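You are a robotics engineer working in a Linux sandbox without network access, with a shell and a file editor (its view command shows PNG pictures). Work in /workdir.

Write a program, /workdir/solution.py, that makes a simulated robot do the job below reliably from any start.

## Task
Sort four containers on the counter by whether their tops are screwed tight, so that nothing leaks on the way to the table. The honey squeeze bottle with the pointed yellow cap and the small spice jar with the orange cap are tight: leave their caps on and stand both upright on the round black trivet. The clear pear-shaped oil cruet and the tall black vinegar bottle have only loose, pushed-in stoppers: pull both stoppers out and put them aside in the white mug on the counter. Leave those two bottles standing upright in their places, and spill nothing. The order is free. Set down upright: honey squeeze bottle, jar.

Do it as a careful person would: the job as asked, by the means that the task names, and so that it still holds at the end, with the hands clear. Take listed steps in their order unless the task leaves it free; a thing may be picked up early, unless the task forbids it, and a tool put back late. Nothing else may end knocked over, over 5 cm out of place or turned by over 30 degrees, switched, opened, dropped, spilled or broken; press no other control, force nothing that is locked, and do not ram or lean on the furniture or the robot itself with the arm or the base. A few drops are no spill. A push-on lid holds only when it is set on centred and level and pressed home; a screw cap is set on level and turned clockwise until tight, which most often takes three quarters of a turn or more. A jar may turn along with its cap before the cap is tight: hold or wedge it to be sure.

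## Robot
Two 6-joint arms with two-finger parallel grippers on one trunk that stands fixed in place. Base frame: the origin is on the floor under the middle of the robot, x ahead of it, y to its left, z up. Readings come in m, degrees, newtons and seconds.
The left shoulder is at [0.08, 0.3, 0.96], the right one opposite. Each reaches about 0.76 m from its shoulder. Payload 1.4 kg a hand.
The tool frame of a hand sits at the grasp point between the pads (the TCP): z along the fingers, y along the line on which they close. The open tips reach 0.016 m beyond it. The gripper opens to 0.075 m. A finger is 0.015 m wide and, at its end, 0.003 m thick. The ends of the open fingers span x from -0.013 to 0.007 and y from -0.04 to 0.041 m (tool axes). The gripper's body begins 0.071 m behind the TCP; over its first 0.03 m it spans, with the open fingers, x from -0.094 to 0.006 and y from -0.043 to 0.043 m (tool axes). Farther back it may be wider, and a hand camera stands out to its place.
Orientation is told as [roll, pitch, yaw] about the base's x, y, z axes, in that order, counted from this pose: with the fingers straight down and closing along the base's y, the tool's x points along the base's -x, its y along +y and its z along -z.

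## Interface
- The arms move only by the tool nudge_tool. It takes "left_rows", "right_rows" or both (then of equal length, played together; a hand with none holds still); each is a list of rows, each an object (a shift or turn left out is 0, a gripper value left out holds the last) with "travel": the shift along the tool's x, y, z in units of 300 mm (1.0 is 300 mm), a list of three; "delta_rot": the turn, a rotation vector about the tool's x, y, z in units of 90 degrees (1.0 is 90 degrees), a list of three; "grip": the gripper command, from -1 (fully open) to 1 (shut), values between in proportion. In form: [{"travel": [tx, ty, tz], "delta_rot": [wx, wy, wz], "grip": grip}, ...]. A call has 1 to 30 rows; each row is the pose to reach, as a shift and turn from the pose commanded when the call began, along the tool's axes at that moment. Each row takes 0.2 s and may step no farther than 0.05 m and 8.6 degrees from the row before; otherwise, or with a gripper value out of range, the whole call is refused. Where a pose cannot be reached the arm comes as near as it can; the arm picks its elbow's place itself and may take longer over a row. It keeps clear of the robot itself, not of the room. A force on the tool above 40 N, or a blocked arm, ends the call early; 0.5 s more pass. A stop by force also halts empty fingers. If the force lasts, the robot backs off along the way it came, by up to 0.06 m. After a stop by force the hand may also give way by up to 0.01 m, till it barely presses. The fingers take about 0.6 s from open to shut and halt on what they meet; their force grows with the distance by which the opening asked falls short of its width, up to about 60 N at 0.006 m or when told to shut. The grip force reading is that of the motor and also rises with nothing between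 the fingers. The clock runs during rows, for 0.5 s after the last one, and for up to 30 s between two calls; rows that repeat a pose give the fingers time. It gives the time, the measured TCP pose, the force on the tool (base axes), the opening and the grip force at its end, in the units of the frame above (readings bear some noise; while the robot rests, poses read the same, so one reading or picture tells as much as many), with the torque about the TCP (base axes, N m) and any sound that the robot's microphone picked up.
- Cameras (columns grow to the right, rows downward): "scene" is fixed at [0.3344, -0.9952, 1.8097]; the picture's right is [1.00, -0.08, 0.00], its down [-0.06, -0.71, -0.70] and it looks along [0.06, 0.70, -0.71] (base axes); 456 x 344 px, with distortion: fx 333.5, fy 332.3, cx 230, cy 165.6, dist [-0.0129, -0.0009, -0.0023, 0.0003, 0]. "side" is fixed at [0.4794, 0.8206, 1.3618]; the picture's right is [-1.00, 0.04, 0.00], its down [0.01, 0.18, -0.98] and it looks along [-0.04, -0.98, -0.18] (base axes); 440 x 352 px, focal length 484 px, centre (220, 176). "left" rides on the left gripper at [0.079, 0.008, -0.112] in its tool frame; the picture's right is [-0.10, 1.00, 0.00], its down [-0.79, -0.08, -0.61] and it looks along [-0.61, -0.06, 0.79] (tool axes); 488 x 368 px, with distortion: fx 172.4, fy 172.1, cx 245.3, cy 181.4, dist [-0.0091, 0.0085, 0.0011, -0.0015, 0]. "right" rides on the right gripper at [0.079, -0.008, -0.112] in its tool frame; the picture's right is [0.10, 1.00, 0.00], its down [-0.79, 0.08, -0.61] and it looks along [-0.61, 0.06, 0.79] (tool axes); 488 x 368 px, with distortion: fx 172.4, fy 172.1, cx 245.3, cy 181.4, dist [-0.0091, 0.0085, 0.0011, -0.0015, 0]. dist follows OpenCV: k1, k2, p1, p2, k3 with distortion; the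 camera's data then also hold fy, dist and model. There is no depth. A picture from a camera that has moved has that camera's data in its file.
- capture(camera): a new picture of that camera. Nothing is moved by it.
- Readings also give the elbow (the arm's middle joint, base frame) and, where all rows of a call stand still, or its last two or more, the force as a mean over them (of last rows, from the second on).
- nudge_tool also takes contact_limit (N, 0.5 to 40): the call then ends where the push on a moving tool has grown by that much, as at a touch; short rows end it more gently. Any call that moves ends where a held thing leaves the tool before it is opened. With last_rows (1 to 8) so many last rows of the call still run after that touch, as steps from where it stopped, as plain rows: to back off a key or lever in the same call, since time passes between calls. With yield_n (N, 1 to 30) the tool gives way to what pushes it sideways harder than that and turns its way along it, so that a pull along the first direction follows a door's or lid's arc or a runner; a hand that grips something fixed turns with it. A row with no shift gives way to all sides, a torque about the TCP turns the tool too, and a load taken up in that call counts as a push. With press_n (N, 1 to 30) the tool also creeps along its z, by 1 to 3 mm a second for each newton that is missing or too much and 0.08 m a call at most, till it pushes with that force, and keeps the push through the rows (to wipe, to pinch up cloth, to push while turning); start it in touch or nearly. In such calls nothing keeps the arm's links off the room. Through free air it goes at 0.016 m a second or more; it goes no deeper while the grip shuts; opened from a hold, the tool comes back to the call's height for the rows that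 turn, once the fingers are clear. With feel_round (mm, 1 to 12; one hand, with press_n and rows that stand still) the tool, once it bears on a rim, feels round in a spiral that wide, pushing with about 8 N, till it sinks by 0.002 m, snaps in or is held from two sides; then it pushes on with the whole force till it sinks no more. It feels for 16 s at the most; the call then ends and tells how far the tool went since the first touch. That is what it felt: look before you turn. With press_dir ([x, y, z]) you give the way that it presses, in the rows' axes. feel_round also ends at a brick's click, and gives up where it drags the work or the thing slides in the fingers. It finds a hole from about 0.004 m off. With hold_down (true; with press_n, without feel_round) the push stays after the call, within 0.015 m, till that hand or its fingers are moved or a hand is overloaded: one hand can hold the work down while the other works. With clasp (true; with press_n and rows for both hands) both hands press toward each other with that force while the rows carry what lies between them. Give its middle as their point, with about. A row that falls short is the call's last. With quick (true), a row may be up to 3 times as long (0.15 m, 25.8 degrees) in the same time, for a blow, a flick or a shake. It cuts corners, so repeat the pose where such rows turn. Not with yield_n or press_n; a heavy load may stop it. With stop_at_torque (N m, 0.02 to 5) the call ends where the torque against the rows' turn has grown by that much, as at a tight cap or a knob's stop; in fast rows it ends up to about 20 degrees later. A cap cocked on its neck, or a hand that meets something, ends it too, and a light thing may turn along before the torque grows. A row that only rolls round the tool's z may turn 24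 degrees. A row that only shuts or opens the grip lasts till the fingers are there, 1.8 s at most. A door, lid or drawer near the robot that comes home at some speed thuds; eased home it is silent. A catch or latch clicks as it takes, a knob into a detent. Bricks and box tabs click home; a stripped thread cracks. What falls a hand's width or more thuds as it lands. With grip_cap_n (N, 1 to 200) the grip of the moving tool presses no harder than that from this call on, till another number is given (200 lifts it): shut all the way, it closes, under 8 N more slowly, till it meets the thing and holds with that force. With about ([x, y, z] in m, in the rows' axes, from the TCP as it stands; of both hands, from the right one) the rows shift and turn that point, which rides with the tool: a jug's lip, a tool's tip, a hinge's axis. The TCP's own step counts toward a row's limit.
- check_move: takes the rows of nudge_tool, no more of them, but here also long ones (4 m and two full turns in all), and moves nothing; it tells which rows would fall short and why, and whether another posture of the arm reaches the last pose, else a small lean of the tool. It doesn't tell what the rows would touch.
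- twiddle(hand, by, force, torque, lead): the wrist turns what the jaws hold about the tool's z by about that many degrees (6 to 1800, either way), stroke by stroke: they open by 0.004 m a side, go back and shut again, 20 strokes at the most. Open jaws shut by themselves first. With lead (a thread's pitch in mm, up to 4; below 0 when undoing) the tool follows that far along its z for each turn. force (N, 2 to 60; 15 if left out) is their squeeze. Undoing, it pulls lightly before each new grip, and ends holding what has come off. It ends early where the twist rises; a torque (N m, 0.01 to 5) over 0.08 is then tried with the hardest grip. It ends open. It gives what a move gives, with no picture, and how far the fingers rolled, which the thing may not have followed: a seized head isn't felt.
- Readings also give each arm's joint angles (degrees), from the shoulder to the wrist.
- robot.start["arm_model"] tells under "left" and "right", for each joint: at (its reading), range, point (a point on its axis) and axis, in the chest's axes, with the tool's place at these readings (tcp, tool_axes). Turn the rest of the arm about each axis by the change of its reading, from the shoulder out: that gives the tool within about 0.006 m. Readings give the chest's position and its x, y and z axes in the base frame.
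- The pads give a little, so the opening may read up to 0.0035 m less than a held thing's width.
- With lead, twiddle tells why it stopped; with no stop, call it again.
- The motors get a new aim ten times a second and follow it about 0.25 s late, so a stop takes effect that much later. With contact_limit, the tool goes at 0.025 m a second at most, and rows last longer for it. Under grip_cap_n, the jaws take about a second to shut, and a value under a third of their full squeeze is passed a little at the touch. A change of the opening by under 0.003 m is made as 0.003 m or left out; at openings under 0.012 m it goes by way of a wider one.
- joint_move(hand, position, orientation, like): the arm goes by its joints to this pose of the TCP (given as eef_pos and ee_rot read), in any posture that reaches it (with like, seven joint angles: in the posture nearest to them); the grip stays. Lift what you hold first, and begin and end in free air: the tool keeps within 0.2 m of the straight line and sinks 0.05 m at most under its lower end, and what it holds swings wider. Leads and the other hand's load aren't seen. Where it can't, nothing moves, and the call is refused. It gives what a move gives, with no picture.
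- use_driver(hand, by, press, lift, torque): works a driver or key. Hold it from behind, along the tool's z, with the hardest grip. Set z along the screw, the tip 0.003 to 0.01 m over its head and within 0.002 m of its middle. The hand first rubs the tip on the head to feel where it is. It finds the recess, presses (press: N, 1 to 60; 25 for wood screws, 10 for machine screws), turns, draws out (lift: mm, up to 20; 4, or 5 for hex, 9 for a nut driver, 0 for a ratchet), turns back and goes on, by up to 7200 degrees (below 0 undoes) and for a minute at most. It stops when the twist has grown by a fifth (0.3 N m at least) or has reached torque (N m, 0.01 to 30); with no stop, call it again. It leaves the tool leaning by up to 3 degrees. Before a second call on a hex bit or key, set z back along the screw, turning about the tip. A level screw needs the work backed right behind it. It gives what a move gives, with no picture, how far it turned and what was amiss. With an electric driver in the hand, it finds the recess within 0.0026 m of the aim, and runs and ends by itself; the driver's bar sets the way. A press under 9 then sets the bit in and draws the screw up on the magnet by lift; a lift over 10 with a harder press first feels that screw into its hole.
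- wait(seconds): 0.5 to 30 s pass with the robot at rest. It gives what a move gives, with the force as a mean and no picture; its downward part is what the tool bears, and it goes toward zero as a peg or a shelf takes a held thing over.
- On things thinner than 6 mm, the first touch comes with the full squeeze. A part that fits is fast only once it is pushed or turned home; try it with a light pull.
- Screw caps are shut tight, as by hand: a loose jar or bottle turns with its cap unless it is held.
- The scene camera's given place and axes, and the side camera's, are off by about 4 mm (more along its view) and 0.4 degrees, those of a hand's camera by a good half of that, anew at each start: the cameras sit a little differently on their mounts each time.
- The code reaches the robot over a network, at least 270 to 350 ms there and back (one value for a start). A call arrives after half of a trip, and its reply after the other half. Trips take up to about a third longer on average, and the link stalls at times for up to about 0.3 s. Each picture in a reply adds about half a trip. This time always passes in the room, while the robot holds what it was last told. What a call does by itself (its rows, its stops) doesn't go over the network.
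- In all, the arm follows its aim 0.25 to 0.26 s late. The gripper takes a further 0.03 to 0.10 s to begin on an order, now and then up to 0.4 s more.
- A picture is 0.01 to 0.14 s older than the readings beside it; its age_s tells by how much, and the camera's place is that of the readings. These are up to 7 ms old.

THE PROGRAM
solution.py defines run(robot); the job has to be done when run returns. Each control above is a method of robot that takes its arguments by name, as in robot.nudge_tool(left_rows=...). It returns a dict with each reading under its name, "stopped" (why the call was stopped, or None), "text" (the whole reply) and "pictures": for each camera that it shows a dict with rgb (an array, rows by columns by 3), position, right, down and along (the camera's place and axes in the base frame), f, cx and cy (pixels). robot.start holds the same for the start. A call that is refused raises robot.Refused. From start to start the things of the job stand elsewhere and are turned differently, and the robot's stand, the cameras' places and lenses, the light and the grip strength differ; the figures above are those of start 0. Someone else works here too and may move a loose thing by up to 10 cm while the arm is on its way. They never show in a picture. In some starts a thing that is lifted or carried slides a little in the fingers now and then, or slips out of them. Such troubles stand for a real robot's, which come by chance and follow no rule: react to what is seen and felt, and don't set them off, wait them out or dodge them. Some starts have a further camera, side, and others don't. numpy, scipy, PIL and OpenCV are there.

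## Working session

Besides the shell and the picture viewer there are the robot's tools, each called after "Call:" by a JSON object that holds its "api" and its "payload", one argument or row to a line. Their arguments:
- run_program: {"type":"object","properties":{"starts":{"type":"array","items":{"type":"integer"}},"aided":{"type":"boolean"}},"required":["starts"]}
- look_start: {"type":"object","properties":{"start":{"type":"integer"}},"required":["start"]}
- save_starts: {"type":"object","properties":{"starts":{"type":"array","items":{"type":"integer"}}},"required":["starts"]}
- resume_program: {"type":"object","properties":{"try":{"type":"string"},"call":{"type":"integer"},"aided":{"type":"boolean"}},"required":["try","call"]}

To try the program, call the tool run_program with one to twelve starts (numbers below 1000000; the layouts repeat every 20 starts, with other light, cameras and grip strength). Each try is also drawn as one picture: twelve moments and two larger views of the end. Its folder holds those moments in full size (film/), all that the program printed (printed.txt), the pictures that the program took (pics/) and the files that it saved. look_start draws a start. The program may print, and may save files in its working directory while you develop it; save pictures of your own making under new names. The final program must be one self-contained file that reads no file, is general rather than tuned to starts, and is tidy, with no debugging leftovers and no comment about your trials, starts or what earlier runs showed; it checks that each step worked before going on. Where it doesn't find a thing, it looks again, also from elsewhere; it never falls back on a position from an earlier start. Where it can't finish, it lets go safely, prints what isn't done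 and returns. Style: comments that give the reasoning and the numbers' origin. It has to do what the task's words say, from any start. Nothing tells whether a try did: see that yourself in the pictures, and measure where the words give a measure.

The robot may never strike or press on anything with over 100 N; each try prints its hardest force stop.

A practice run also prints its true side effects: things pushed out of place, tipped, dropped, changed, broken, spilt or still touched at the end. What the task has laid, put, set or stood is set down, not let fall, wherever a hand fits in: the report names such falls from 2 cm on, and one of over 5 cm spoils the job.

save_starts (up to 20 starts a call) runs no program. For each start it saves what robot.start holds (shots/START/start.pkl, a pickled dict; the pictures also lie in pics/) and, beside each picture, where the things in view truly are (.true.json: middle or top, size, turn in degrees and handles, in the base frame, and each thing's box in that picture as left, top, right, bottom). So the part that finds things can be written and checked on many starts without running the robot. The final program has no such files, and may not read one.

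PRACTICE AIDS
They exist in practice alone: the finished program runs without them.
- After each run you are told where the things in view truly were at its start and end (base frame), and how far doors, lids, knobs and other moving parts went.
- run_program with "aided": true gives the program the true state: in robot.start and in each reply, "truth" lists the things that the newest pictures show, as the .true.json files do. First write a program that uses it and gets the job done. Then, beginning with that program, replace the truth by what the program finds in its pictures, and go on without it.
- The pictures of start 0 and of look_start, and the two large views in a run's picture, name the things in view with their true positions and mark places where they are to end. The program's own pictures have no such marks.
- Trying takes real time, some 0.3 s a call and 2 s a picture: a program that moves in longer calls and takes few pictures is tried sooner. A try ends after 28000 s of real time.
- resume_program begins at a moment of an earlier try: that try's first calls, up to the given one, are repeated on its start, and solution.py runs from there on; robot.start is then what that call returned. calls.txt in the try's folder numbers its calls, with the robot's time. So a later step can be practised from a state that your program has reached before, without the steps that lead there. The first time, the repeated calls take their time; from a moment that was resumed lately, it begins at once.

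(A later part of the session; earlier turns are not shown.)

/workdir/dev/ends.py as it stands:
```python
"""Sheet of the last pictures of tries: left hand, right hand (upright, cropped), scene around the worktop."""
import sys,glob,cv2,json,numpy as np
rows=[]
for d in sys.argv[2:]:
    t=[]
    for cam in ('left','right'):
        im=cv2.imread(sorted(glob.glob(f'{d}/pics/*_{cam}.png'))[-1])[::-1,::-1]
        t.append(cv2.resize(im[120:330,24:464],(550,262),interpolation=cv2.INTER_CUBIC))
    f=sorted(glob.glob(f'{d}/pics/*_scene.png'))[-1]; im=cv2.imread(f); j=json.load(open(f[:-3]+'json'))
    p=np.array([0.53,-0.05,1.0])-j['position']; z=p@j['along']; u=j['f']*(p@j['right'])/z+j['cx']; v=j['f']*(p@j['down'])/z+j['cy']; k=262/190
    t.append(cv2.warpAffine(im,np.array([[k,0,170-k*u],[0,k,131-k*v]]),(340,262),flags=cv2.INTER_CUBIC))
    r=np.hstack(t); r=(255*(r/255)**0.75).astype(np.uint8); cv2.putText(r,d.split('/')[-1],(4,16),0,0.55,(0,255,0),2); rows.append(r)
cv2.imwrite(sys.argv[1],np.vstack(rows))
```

View /workdir/pics/e1.png

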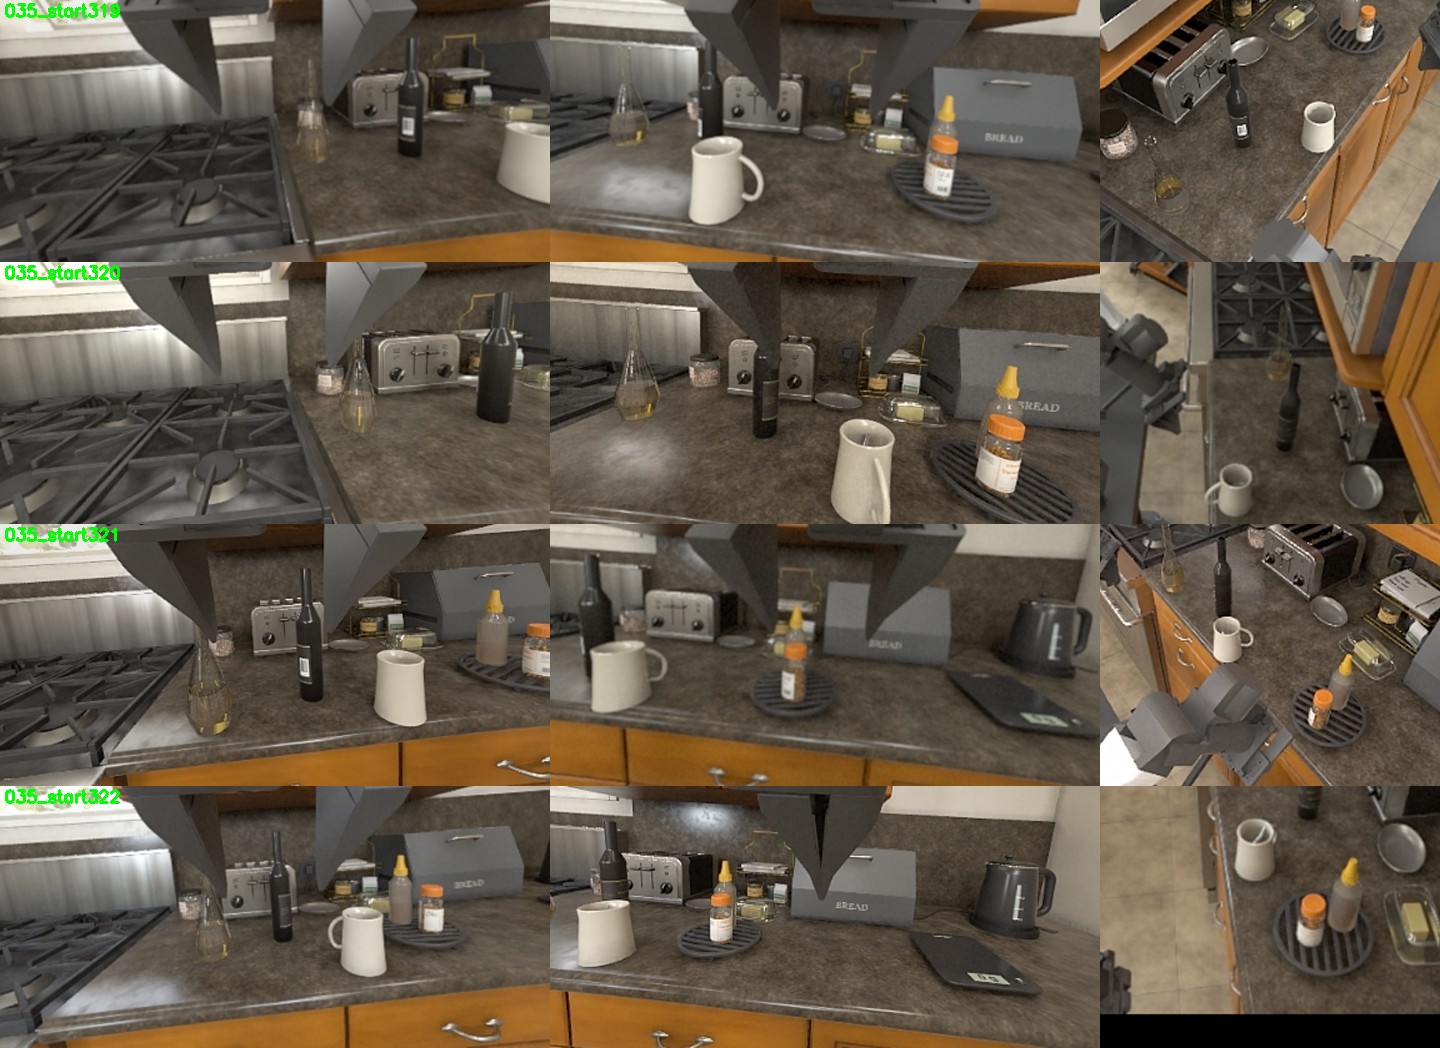

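View /workdir/pics/e2.png

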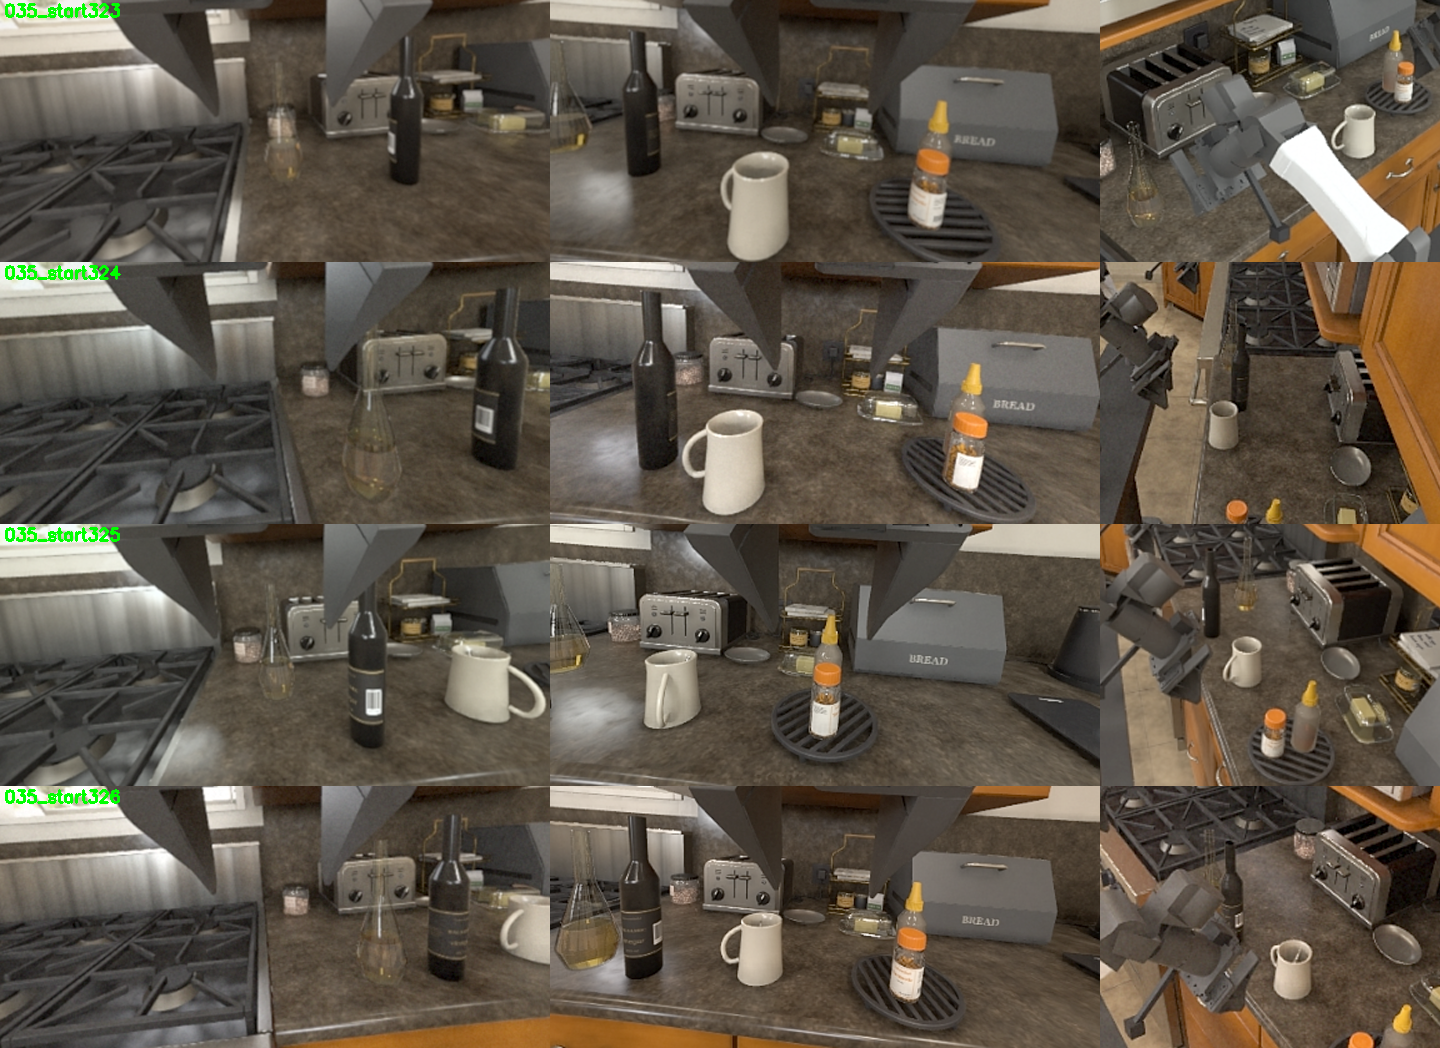

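Call:
{"api": "run_program", "payload": {
  "starts": [327,328,329,330,331,332,333,334]
}}

```text
start 327: the program ran to its end; ended at 457 s after 232 calls; force stops 0; side effects: none; picture: runs/036_start327/film.png
truly, at the start (base frame, m): honey bottle middle [0.587, -0.128, 0.997], turned 15.0 degrees; trivet top [0.531, -0.386, 0.948], turned 49.0 degrees; turmeric jar middle [0.665, 0.017, 0.98], turned 174.0 degrees; olive oil cruet middle [0.529, 0.259, 1.047], turned 86.0 degrees; olive oil cruet stopper middle [0.529, 0.259, 1.184], turned 86.0 degrees; white mug middle [0.474, -0.162, 0.981], turned -129.0 degrees; balsamic vinegar bottle middle [0.576, 0.086, 1.062], turned -99.0 degrees; balsamic vinegar bottle stopper middle [0.576, 0.086, 1.21], turned -99.0 degrees; trivet middle [0.531, -0.386, 0.939], turned 49.0 degrees; far right drawer middle [0.618, -0.303, 0.806], slid to 0.0 (shut 0.0, open 0.38); right top drawer middle [0.618, 0.164, 0.806], slid to 0.0 (shut 0.0, open 0.38); rear right burner knob middle [0.358, 0.624, 0.774], turned to 0.0 degrees (shut 0.0, open 180.0); honey bottle cap middle [0.587, -0.128, 1.075], turned 15.0 degrees; glass butter dish middle [0.735, -0.31, 0.936], turned -96.0 degrees; butter middle [0.735, -0.307, 0.95], turned -96.0 degrees; butter dish cover middle [0.735, -0.31, 0.961], turned -96.0 degrees
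truly, at the end (base frame, m): honey bottle middle [0.5, -0.362, 1.015], turned -87.0 degrees; trivet top [0.531, -0.386, 0.948], turned 49.0 degrees; turmeric jar middle [0.552, -0.409, 0.998], turned 134.0 degrees; olive oil cruet middle [0.529, 0.259, 1.047], turned 86.0 degrees; white mug middle [0.474, -0.162, 0.981], turned -129.0 degrees; balsamic vinegar bottle middle [0.576, 0.086, 1.062], turned -99.0 degrees; honey bottle cap middle [0.5, -0.362, 1.093], turned -87.0 degrees; turmeric jar cap middle [0.552, -0.409, 1.042], turned 134.0 degrees; trivet middle [0.531, -0.386, 0.939], turned 49.0 degrees
truly, parts that move: far right drawer slides from 0 (shut) to 380 (open) mm: 0 at the start, 0 to 0 on the way, 0 at the end; right top drawer slides from 0 (shut) to 380 (open) mm: 0 at the start, 0 to 0 on the way, 0 at the end; rear right burner knob turns from 0 (shut) to 180 (open) degrees: 0 at the start, 0 to 0 on the way, 0 at the end; microwave door button turns from 0 (shut) to 12 (open) degrees: -0 at the start, -0 to -0 on the way, -0 at the end; right browning dial turns from -125 (shut) to 125 (open) degrees: 25 at the start, 25 to 25 on the way, 25 at the end; left browning dial turns from -125 (shut) to 125 (open) degrees: 25 at the start, 25 to 25 on the way, 25 at the end; right toaster lever slides from 0 (shut) to 56 (open) mm: -0 at the start, -0 to -0 on the way, -0 at the end; left toaster lever slides from 0 (shut) to 56 (open) mm: -0 at the start, -0 to -0 on the way, -0 at the end
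Trouble with the honey bottle: stopped in row 8 (right hand): the held thing left the tool; the commanded pose is now the measured one.
Done.

start 328: the program ran to its end; ended at 384 s after 208 calls; force stops 0; side effects: none; picture: runs/036_start328/film.png
truly, at the start (base frame, m): honey bottle middle [0.688, -0.176, 0.997], turned 37.0 degrees; trivet top [0.572, -0.368, 0.948], turned -60.0 degrees; turmeric jar middle [0.585, -0.192, 0.98], turned 64.0 degrees; olive oil cruet middle [0.654, 0.228, 1.047], turned 166.0 degrees; olive oil cruet stopper middle [0.654, 0.228, 1.184], turned 166.0 degrees; white mug middle [0.547, 0.022, 0.981], turned 4.0 degrees; balsamic vinegar bottle middle [0.647, 0.046, 1.062], turned 98.0 degrees; balsamic vinegar bottle stopper middle [0.647, 0.046, 1.21], turned 98.0 degrees; trivet middle [0.572, -0.368, 0.939], turned -60.0 degrees; rear right burner knob middle [0.408, 0.574, 0.774], turned to 0.0 degrees (shut 0.0, open 180.0); turmeric jar cap middle [0.585, -0.192, 1.024], turned 64.0 degrees; far right drawer middle [0.668, -0.354, 0.806], slid to 0.0 (shut 0.0, open 0.38); front right burner knob middle [0.408, 0.661, 0.774], turned to 0.0 degrees (shut 0.0, open 180.0); right top drawer middle [0.668, 0.114, 0.806], slid to 0.0 (shut 0.0, open 0.38); honey bottle cap middle [0.688, -0.176, 1.075], turned 37.0 degrees
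truly, at the end (base frame, m): honey bottle middle [0.606, -0.369, 1.015], turned -3.0 degrees; trivet top [0.572, -0.368, 0.948], turned -60.0 degrees; turmeric jar middle [0.536, -0.36, 0.998], turned 45.0 degrees; olive oil cruet middle [0.651, 0.229, 1.047], turned 166.0 degrees; white mug middle [0.547, 0.022, 0.981], turned 4.0 degrees; balsamic vinegar bottle middle [0.648, 0.046, 1.062], turned 97.0 degrees; turmeric jar cap middle [0.536, -0.36, 1.042], turned 45.0 degrees; honey bottle cap middle [0.606, -0.369, 1.093], turned -3.0 degrees; trivet middle [0.572, -0.368, 0.939], turned -60.0 degrees
truly, parts that move: rear right burner knob turns from 0 (shut) to 180 (open) degrees: 0 at the start, 0 to 0 on the way, 0 at the end; far right drawer slides from 0 (shut) to 380 (open) mm: 0 at the start, 0 to 0 on the way, 0 at the end; front right burner knob turns from 0 (shut) to 180 (open) degrees: 0 at the start, 0 to 0 on the way, 0 at the end; right top drawer slides from 0 (shut) to 380 (open) mm: 0 at the start, 0 to 0 on the way, 0 at the end; right browning dial turns from -125 (shut) to 125 (open) degrees: 25 at the start, 25 to 25 on the way, 25 at the end; left browning dial turns from -125 (shut) to 125 (open) degrees: 25 at the start, 25 to 25 on the way, 25 at the end; right toaster lever slides from 0 (shut) to 56 (open) mm: -0 at the start, -0 to -0 on the way, -0 at the end; left toaster lever slides from 0 (shut) to 56 (open) mm: -0 at the start, -0 to -0 on the way, -0 at the end
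Done.

start 329: the program ran to its end; ended at 560 s after 285 calls; force stops 0; side effects: none; picture: runs/036_start329/film.png
truly, at the start (base frame, m): honey bottle middle [0.696, 0.013, 0.997], turned -124.0 degrees; trivet top [0.536, -0.215, 0.948], turned -78.0 degrees; turmeric jar middle [0.716, 0.085, 0.98], turned -176.0 degrees; olive oil cruet middle [0.631, 0.342, 1.047], turned 44.0 degrees; olive oil cruet stopper middle [0.631, 0.342, 1.184], turned 44.0 degrees; white mug middle [0.547, 0.089, 0.981], turned 25.0 degrees; balsamic vinegar bottle middle [0.627, 0.224, 1.062], turned 24.0 degrees; balsamic vinegar bottle stopper middle [0.627, 0.224, 1.21], turned 24.0 degrees; trivet middle [0.536, -0.215, 0.939], turned -78.0 degrees; right top drawer middle [0.668, 0.314, 0.806], slid to 0.0 (shut 0.0, open 0.38); far right drawer middle [0.668, -0.153, 0.806], slid to 0.0 (shut 0.0, open 0.38)
truly, at the end (base frame, m): honey bottle middle [0.568, -0.209, 1.015], turned -155.0 degrees; trivet top [0.536, -0.215, 0.948], turned -78.0 degrees; turmeric jar middle [0.503, -0.202, 0.998], turned -162.0 degrees; olive oil cruet middle [0.632, 0.343, 1.047], turned 44.0 degrees; olive oil cruet stopper middle [0.57, 0.103, 1.003], turned -33.0 degrees; white mug middle [0.547, 0.089, 0.981], turned 25.0 degrees; balsamic vinegar bottle middle [0.625, 0.222, 1.063], turned 18.0 degrees; turmeric jar cap middle [0.503, -0.202, 1.042], turned -162.0 degrees; honey bottle cap middle [0.568, -0.209, 1.093], turned -155.0 degrees; trivet middle [0.536, -0.215, 0.939], turned -78.0 degrees
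truly, parts that move: right top drawer slides from 0 (shut) to 380 (open) mm: 0 at the start, 0 to 0 on the way, 0 at the end; far right drawer slides from 0 (shut) to 380 (open) mm: 0 at the start, 0 to 0 on the way, 0 at the end; left browning dial turns from -125 (shut) to 125 (open) degrees: 25 at the start, 25 to 25 on the way, 25 at the end; right browning dial turns from -125 (shut) to 125 (open) degrees: 25 at the start, 25 to 25 on the way, 25 at the end; left toaster lever slides from 0 (shut) to 56 (open) mm: -0 at the start, -0 to -0 on the way, -0 at the end; right toaster lever slides from 0 (shut) to 56 (open) mm: -0 at the start, -0 to -0 on the way, -0 at the end; left toaster cancel button slides from 0 (shut) to 2 (open) mm: -0 at the start, -0 to -0 on the way, -0 at the end; right toaster cancel button slides from 0 (shut) to 2 (open) mm: -0 at the start, -0 to -0 on the way, -0 at the end
Done.

start 330: the program ran to its end; ended at 354 s after 185 calls; force stops 0; side effects: none; picture: runs/036_start330/film.png
truly, at the start (base frame, m): honey bottle middle [0.591, -0.337, 0.997], turned 156.0 degrees; trivet top [0.506, -0.492, 0.948], turned -4.0 degrees; turmeric jar middle [0.666, -0.295, 0.98], turned -58.0 degrees; olive oil cruet middle [0.504, 0.117, 1.047], turned 5.0 degrees; olive oil cruet stopper middle [0.504, 0.117, 1.184], turned 5.0 degrees; white mug middle [0.481, -0.268, 0.981], turned -11.0 degrees; balsamic vinegar bottle middle [0.572, -0.093, 1.062], turned -110.0 degrees; balsamic vinegar bottle stopper middle [0.572, -0.093, 1.21], turned -110.0 degrees; rear right burner knob middle [0.358, 0.424, 0.774], turned to 0.0 degrees (shut 0.0, open 180.0); trivet middle [0.506, -0.492, 0.939],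 turned -4.0 degrees; front right burner knob middle [0.358, 0.511, 0.774], turned to 0.0 degrees (shut 0.0, open 180.0); honey bottle cap middle [0.591, -0.337, 1.075], turned 156.0 degrees; far right drawer middle [0.618, -0.503, 0.806], slid to 0.0 (shut 0.0, open 0.38); turmeric jar cap middle [0.666, -0.295, 1.024], turned -58.0 degrees; right top drawer middle [0.618, -0.036, 0.806], slid to 0.0 (shut 0.0, open 0.38); right burner grate middle [0.7, 0.401, 0.917], turned -90.0 degrees
truly, at the end (base frame, m): honey bottle middle [0.534, -0.507, 1.015], turned 84.0 degrees; trivet top [0.506, -0.492, 0.948], turned -4.0 degrees; turmeric jar middle [0.466, -0.477, 0.998], turned -104.0 degrees; olive oil cruet middle [0.504, 0.117, 1.047], turned 5.0 degrees; olive oil cruet stopper middle [0.503, -0.274, 0.996], turned -32.0 degrees; white mug middle [0.481, -0.268, 0.981], turned -11.0 degrees; balsamic vinegar bottle middle [0.572, -0.093, 1.063], turned -108.0 degrees; turmeric jar cap middle [0.466, -0.477, 1.042], turned -104.0 degrees; honey bottle cap middle [0.534, -0.507, 1.093], turned 84.0 degrees; trivet middle [0.506, -0.492, 0.939], turned -4.0 degrees; rear right burner knob middle [0.358, 0.424, 0.774], turned to 0.0 degrees (shut 0.0, open 180.0); microwave door button middle [0.667, -0.291, 1.389], turned to -0.0 degrees (shut 0.0, open 12.0); front right burner knob middle [0.358, 0.511, 0.774], turned to 0.0 degrees (shut 0.0, open 180.0)
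truly, parts that move: rear right burner knob turns from 0 (shut) to 180 (open) degrees: 0 at the start, 0 to 0 on the way, 0 at the end; front right burner knob turns from 0 (shut) to 180 (open) degrees: 0 at the start, 0 to 0 on the way, 0 at the end; far right drawer slides from 0 (shut) to 380 (open) mm: 0 at the start, 0 to 0 on the way, 0 at the end; right top drawer slides from 0 (shut) to 380 (open) mm: 0 at the start, 0 to 0 on the way, 0 at the end; microwave door button turns from 0 (shut) to 12 (open) degrees: -0 at the start, -0 to -0 on the way, -0 at the end; left browning dial turns from -125 (shut) to 125 (open) degrees: 25 at the start, 25 to 25 on the way, 25 at the end; right browning dial turns from -125 (shut) to 125 (open) degrees: 25 at the start, 25 to 25 on the way, 25 at the end; left toaster lever slides from 0 (shut) to 56 (open) mm: -0 at the start, -0 to -0 on the way, -0 at the end
Done.

start 331: the program ran to its end; ended at 455 s after 220 calls; force stops 0; side effects: none; picture: runs/036_start331/film.png
truly, at the start (base frame, m): honey bottle middle [0.762, -0.136, 0.997], turned 15.0 degrees; trivet top [0.651, -0.329, 0.948], turned -77.0 degrees; turmeric jar middle [0.749, -0.043, 0.98], turned -154.0 degrees; olive oil cruet middle [0.623, 0.355, 1.047], turned -41.0 degrees; olive oil cruet stopper middle [0.623, 0.355, 1.184], turned -41.0 degrees; white mug middle [0.567, -0.105, 0.981], turned -139.0 degrees; balsamic vinegar bottle middle [0.666, 0.063, 1.062], turned -74.0 degrees; balsamic vinegar bottle stopper middle [0.666, 0.063, 1.21], turned -74.0 degrees; trivet middle [0.651, -0.329, 0.939], turned -77.0 degrees; far right drawer middle [0.718, -0.303, 0.806], slid to 0.0 (shut 0.0, open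 0.38); rear right burner knob middle [0.458, 0.624, 0.774], turned to 0.0 degrees (shut 0.0, open 180.0); right top drawer middle [0.718, 0.164, 0.806], slid to 0.0 (shut 0.0, open 0.38); glass butter dish middle [0.835, -0.31, 0.936], turned -96.0 degrees; honey bottle cap middle [0.762, -0.136, 1.075], turned 15.0 degrees; butter middle [0.835, -0.307, 0.95], turned -96.0 degrees; butter dish cover middle [0.835, -0.31, 0.961], turned -96.0 degrees
truly, at the end (base frame, m): honey bottle middle [0.681, -0.331, 1.015], turned -8.0 degrees; trivet top [0.651, -0.329, 0.948], turned -77.0 degrees; turmeric jar middle [0.603, -0.329, 0.998], turned 160.0 degrees; olive oil cruet middle [0.621, 0.356, 1.047], turned -41.0 degrees; white mug middle [0.567, -0.105, 0.981], turned -139.0 degrees; balsamic vinegar bottle middle [0.667, 0.064, 1.062], turned -76.0 degrees; turmeric jar cap middle [0.603, -0.329, 1.042], turned 160.0 degrees; honey bottle cap middle [0.681, -0.331, 1.093], turned -8.0 degrees; trivet middle [0.651, -0.329, 0.939], turned -77.0 degrees
truly, parts that move: far right drawer slides from 0 (shut) to 380 (open) mm: 0 at the start, 0 to 0 on the way, 0 at the end; rear right burner knob turns from 0 (shut) to 180 (open) degrees: 0 at the start, 0 to 0 on the way, 0 at the end; right top drawer slides from 0 (shut) to 380 (open) mm: 0 at the start, 0 to 0 on the way, 0 at the end; left browning dial turns from -125 (shut) to 125 (open) degrees: 25 at the start, 25 to 25 on the way, 25 at the end; right browning dial turns from -125 (shut) to 125 (open) degrees: 25 at the start, 25 to 25 on the way, 25 at the end; left toaster lever slides from 0 (shut) to 56 (open) mm: -0 at the start, -0 to -0 on the way, -0 at the end; right toaster lever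 slides from 0 (shut) to 56 (open) mm: -0 at the start, -0 to -0 on the way, -0 at the end; left toaster cancel button slides from 0 (shut) to 2 (open) mm: -0 at the start, -0 to -0 on the way, -0 at the end
Done.

start 332: the program ran to its end; ended at 372 s after 194 calls; force stops 0; side effects: none; picture: runs/036_start332/film.png
truly, at the start (base frame, m): honey bottle middle [0.609, -0.261, 0.997], turned 113.0 degrees; trivet top [0.525, -0.464, 0.948], turned 84.0 degrees; turmeric jar middle [0.594, -0.185, 0.98], turned 20.0 degrees; olive oil cruet middle [0.625, 0.249, 1.047], turned 142.0 degrees; olive oil cruet stopper middle [0.625, 0.249, 1.184], turned 142.0 degrees; white mug middle [0.488, -0.219, 0.981], turned 59.0 degrees; balsamic vinegar bottle middle [0.573, 0.056, 1.062], turned -99.0 degrees; balsamic vinegar bottle stopper middle [0.573, 0.056, 1.21], turned -99.0 degrees; trivet middle [0.525, -0.464, 0.939], turned 84.0 degrees; rear right burner knob middle [0.358, 0.524, 0.774], turned to 0.0 degrees (shut 0.0, open 180.0); far right drawer middle [0.618, -0.403, 0.806], slid to 0.0 (shut 0.0, open 0.38); turmeric jar cap middle [0.594, -0.185, 1.024], turned 20.0 degrees; honey bottle cap middle [0.609, -0.261, 1.075], turned 113.0 degrees; right top drawer middle [0.618, 0.064, 0.806], slid to 0.0 (shut 0.0, open 0.38); front right burner knob middle [0.358, 0.611, 0.774], turned to 0.0 degrees (shut 0.0, open 180.0); glass butter dish middle [0.735, -0.41, 0.936], turned -96.0 degrees
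truly, at the end (base frame, m): honey bottle middle [0.563, -0.473, 1.015], turned 38.0 degrees; trivet top [0.525, -0.464, 0.948], turned 83.0 degrees; turmeric jar middle [0.495, -0.452, 0.998], turned 18.0 degrees; olive oil cruet middle [0.622, 0.246, 1.047], turned 142.0 degrees; white mug middle [0.488, -0.219, 0.981], turned 59.0 degrees; balsamic vinegar bottle middle [0.573, 0.056, 1.062], turned -98.0 degrees; turmeric jar cap middle [0.495, -0.452, 1.042], turned 18.0 degrees; honey bottle cap middle [0.563, -0.473, 1.093], turned 38.0 degrees; trivet middle [0.525, -0.464, 0.939], turned 83.0 degrees
truly, parts that move: rear right burner knob turns from 0 (shut) to 180 (open) degrees: 0 at the start, 0 to 0 on the way, 0 at the end; far right drawer slides from 0 (shut) to 380 (open) mm: 0 at the start, 0 to 0 on the way, 0 at the end; right top drawer slides from 0 (shut) to 380 (open) mm: 0 at the start, 0 to 0 on the way, 0 at the end; front right burner knob turns from 0 (shut) to 180 (open) degrees: 0 at the start, 0 to 0 on the way, 0 at the end; microwave door button turns from 0 (shut) to 12 (open) degrees: -0 at the start, -0 to -0 on the way, -0 at the end; left browning dial turns from -125 (shut) to 125 (open) degrees: 25 at the start, 25 to 25 on the way, 25 at the end; right browning dial turns from -125 (shut) to 125 (open) degrees: 25 at the start, 25 to 25 on the way, 25 at the end; left toaster lever slides from 0 (shut) to 56 (open) mm: -0 at the start, -0 to -0 on the way, -0 at the end
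Done.

start 333: the program ran to its end; ended at 932 s after 414 calls; force stops 0; side effects: none; picture: runs/036_start333/film.png
truly, at the start (base frame, m): honey bottle middle [0.613, 0.087, 0.997], turned -9.0 degrees; trivet top [0.566, -0.245, 0.948], turned 23.0 degrees; turmeric jar middle [0.649, 0.22, 0.98], turned 69.0 degrees; olive oil cruet middle [0.5, 0.369, 1.047], turned -89.0 degrees; olive oil cruet stopper middle [0.5, 0.369, 1.184], turned -89.0 degrees; white mug middle [0.504, 0.225, 0.981], turned -25.0 degrees; balsamic vinegar bottle middle [0.667, 0.298, 1.062], turned -179.0 degrees; balsamic vinegar bottle stopper middle [0.667, 0.298, 1.21], turned -179.0 degrees; trivet middle [0.566, -0.245, 0.939], turned 23.0 degrees; right top drawer middle [0.668, 0.314, 0.806], slid to 0.0 (shut 0.0, open 0.38); turmeric jar cap middle [0.649, 0.22, 1.024], turned 69.0 degrees; far right drawer middle [0.668, -0.153, 0.806], slid to 0.0 (shut 0.0, open 0.38); honey bottle cap middle [0.613, 0.087, 1.075], turned -9.0 degrees
truly, at the end (base frame, m): honey bottle middle [0.596, -0.241, 1.015], turned -75.0 degrees; trivet top [0.566, -0.245, 0.948], turned 23.0 degrees; turmeric jar middle [0.527, -0.248, 0.998], turned 39.0 degrees; olive oil cruet middle [0.497, 0.369, 1.047], turned -89.0 degrees; white mug middle [0.504, 0.225, 0.981], turned -26.0 degrees; balsamic vinegar bottle middle [0.665, 0.298, 1.062], turned 177.0 degrees; turmeric jar cap middle [0.527, -0.248, 1.042], turned 39.0 degrees; honey bottle cap middle [0.596, -0.241, 1.093], turned -75.0 degrees; trivet middle [0.566, -0.245, 0.939], turned 23.0 degrees
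truly, parts that move: right top drawer slides from 0 (shut) to 380 (open) mm: 0 at the start, 0 to 0 on the way, 0 at the end; far right drawer slides from 0 (shut) to 380 (open) mm: 0 at the start, 0 to 0 on the way, 0 at the end; left browning dial turns from -125 (shut) to 125 (open) degrees: 25 at the start, 25 to 25 on the way, 25 at the end; right browning dial turns from -125 (shut) to 125 (open) degrees: 25 at the start, 25 to 25 on the way, 25 at the end; left toaster lever slides from 0 (shut) to 56 (open) mm: -0 at the start, -0 to -0 on the way, -0 at the end; right toaster lever slides from 0 (shut) to 56 (open) mm: -0 at the start, -0 to -0 on the way, -0 at the end; right toaster cancel button slides from 0 (shut) to 2 (open) mm: -0 at the start, -0 to -0 on the way, -0 at the end; microwave door button turns from 0 (shut) to 12 (open) degrees: -0 at the start, -0 to -0 on the way, -0 at the end
Trouble with the vinegar bottle: the mug stands elsewhere now.
Done.

start 334: the program ran to its end; ended at 481 s after 251 calls; force stops 0; side effects: none; picture: runs/036_start334/film.png
truly, at the start (base frame, m): honey bottle middle [0.623, -0.296, 0.997], turned -25.0 degrees; trivet top [0.483, -0.284, 0.948], turned -3.0 degrees; turmeric jar middle [0.628, 0.003, 0.98], turned 158.0 degrees; olive oil cruet middle [0.581, 0.357, 1.047], turned -54.0 degrees; olive oil cruet stopper middle [0.581, 0.357, 1.184], turned -54.0 degrees; white mug middle [0.477, -0.008, 0.981], turned 41.0 degrees; balsamic vinegar bottle middle [0.539, 0.114, 1.062], turned -62.0 degrees; balsamic vinegar bottle stopper middle [0.539, 0.114, 1.21], turned -62.0 degrees; trivet middle [0.483, -0.284, 0.939], turned -3.0 degrees; far right drawer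 middle [0.618, -0.303, 0.806], slid to 0.0 (shut 0.0, open 0.38); rear right burner knob middle [0.358, 0.624, 0.774], turned to 0.0 degrees (shut 0.0, open 180.0); right top drawer middle [0.618, 0.164, 0.806], slid to 0.0 (shut 0.0, open 0.38); honey bottle cap middle [0.623, -0.296, 1.075], turned -25.0 degrees; front right burner knob middle [0.358, 0.711, 0.774], turned to 0.0 degrees (shut 0.0, open 180.0); turmeric jar cap middle [0.628, 0.003, 1.024], turned 158.0 degrees; glass butter dish middle [0.735, -0.31, 0.936], turned -96.0 degrees
truly, at the end (base frame, m): honey bottle middle [0.442, -0.285, 1.015], turned -40.0 degrees; trivet top [0.483, -0.284, 0.948], turned -2.0 degrees; turmeric jar middle [0.514, -0.283, 0.998], turned 110.0 degrees; olive oil cruet middle [0.578, 0.359, 1.047], turned -62.0 degrees; white mug middle [0.477, -0.008, 0.981], turned 41.0 degrees; balsamic vinegar bottle middle [0.539, 0.114, 1.063], turned -61.0 degrees; honey bottle cap middle [0.442, -0.285, 1.093], turned -40.0 degrees; turmeric jar cap middle [0.514, -0.283, 1.043], turned 110.0 degrees; trivet middle [0.483, -0.284, 0.939], turned -2.0 degrees
truly, parts that move: far right drawer slides from 0 (shut) to 380 (open) mm: 0 at the start, 0 to 0 on the way, 0 at the end; rear right burner knob turns from 0 (shut) to 180 (open) degrees: 0 at the start, 0 to 0 on the way, 0 at the end; right top drawer slides from 0 (shut) to 380 (open) mm: 0 at the start, 0 to 0 on the way, 0 at the end; front right burner knob turns from 0 (shut) to 180 (open) degrees: 0 at the start, 0 to 0 on the way, 0 at the end; microwave door button turns from 0 (shut) to 12 (open) degrees: -0 at the start, -0 to -0 on the way, -0 at the end; left browning dial turns from -125 (shut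) to 125 (open) degrees: 25 at the start, 25 to 25 on the way, 25 at the end; right browning dial turns from -125 (shut) to 125 (open) degrees: 25 at the start, 25 to 25 on the way, 25 at the end; left toaster lever slides from 0 (shut) to 56 (open) mm: -0 at the start, -0 to -0 on the way, -0 at the end
Trouble with the oil cruet: stopped in row 6 (left hand): the held thing left the tool; the commanded pose is now the measured one.
Trouble with the honey bottle: stopped in row 6 (right hand): the held thing left the tool; the commanded pose is now the measured one.
Done.
```

```bash
cd /workdir; cmp solution.py dev/sol035.py && echo same; python dev/ends.py pics/e3.png runs/036_start{327,328,329,330}; python dev/ends.py pics/e4.png runs/036_start{331,332,333,334}
```

```text
same
```

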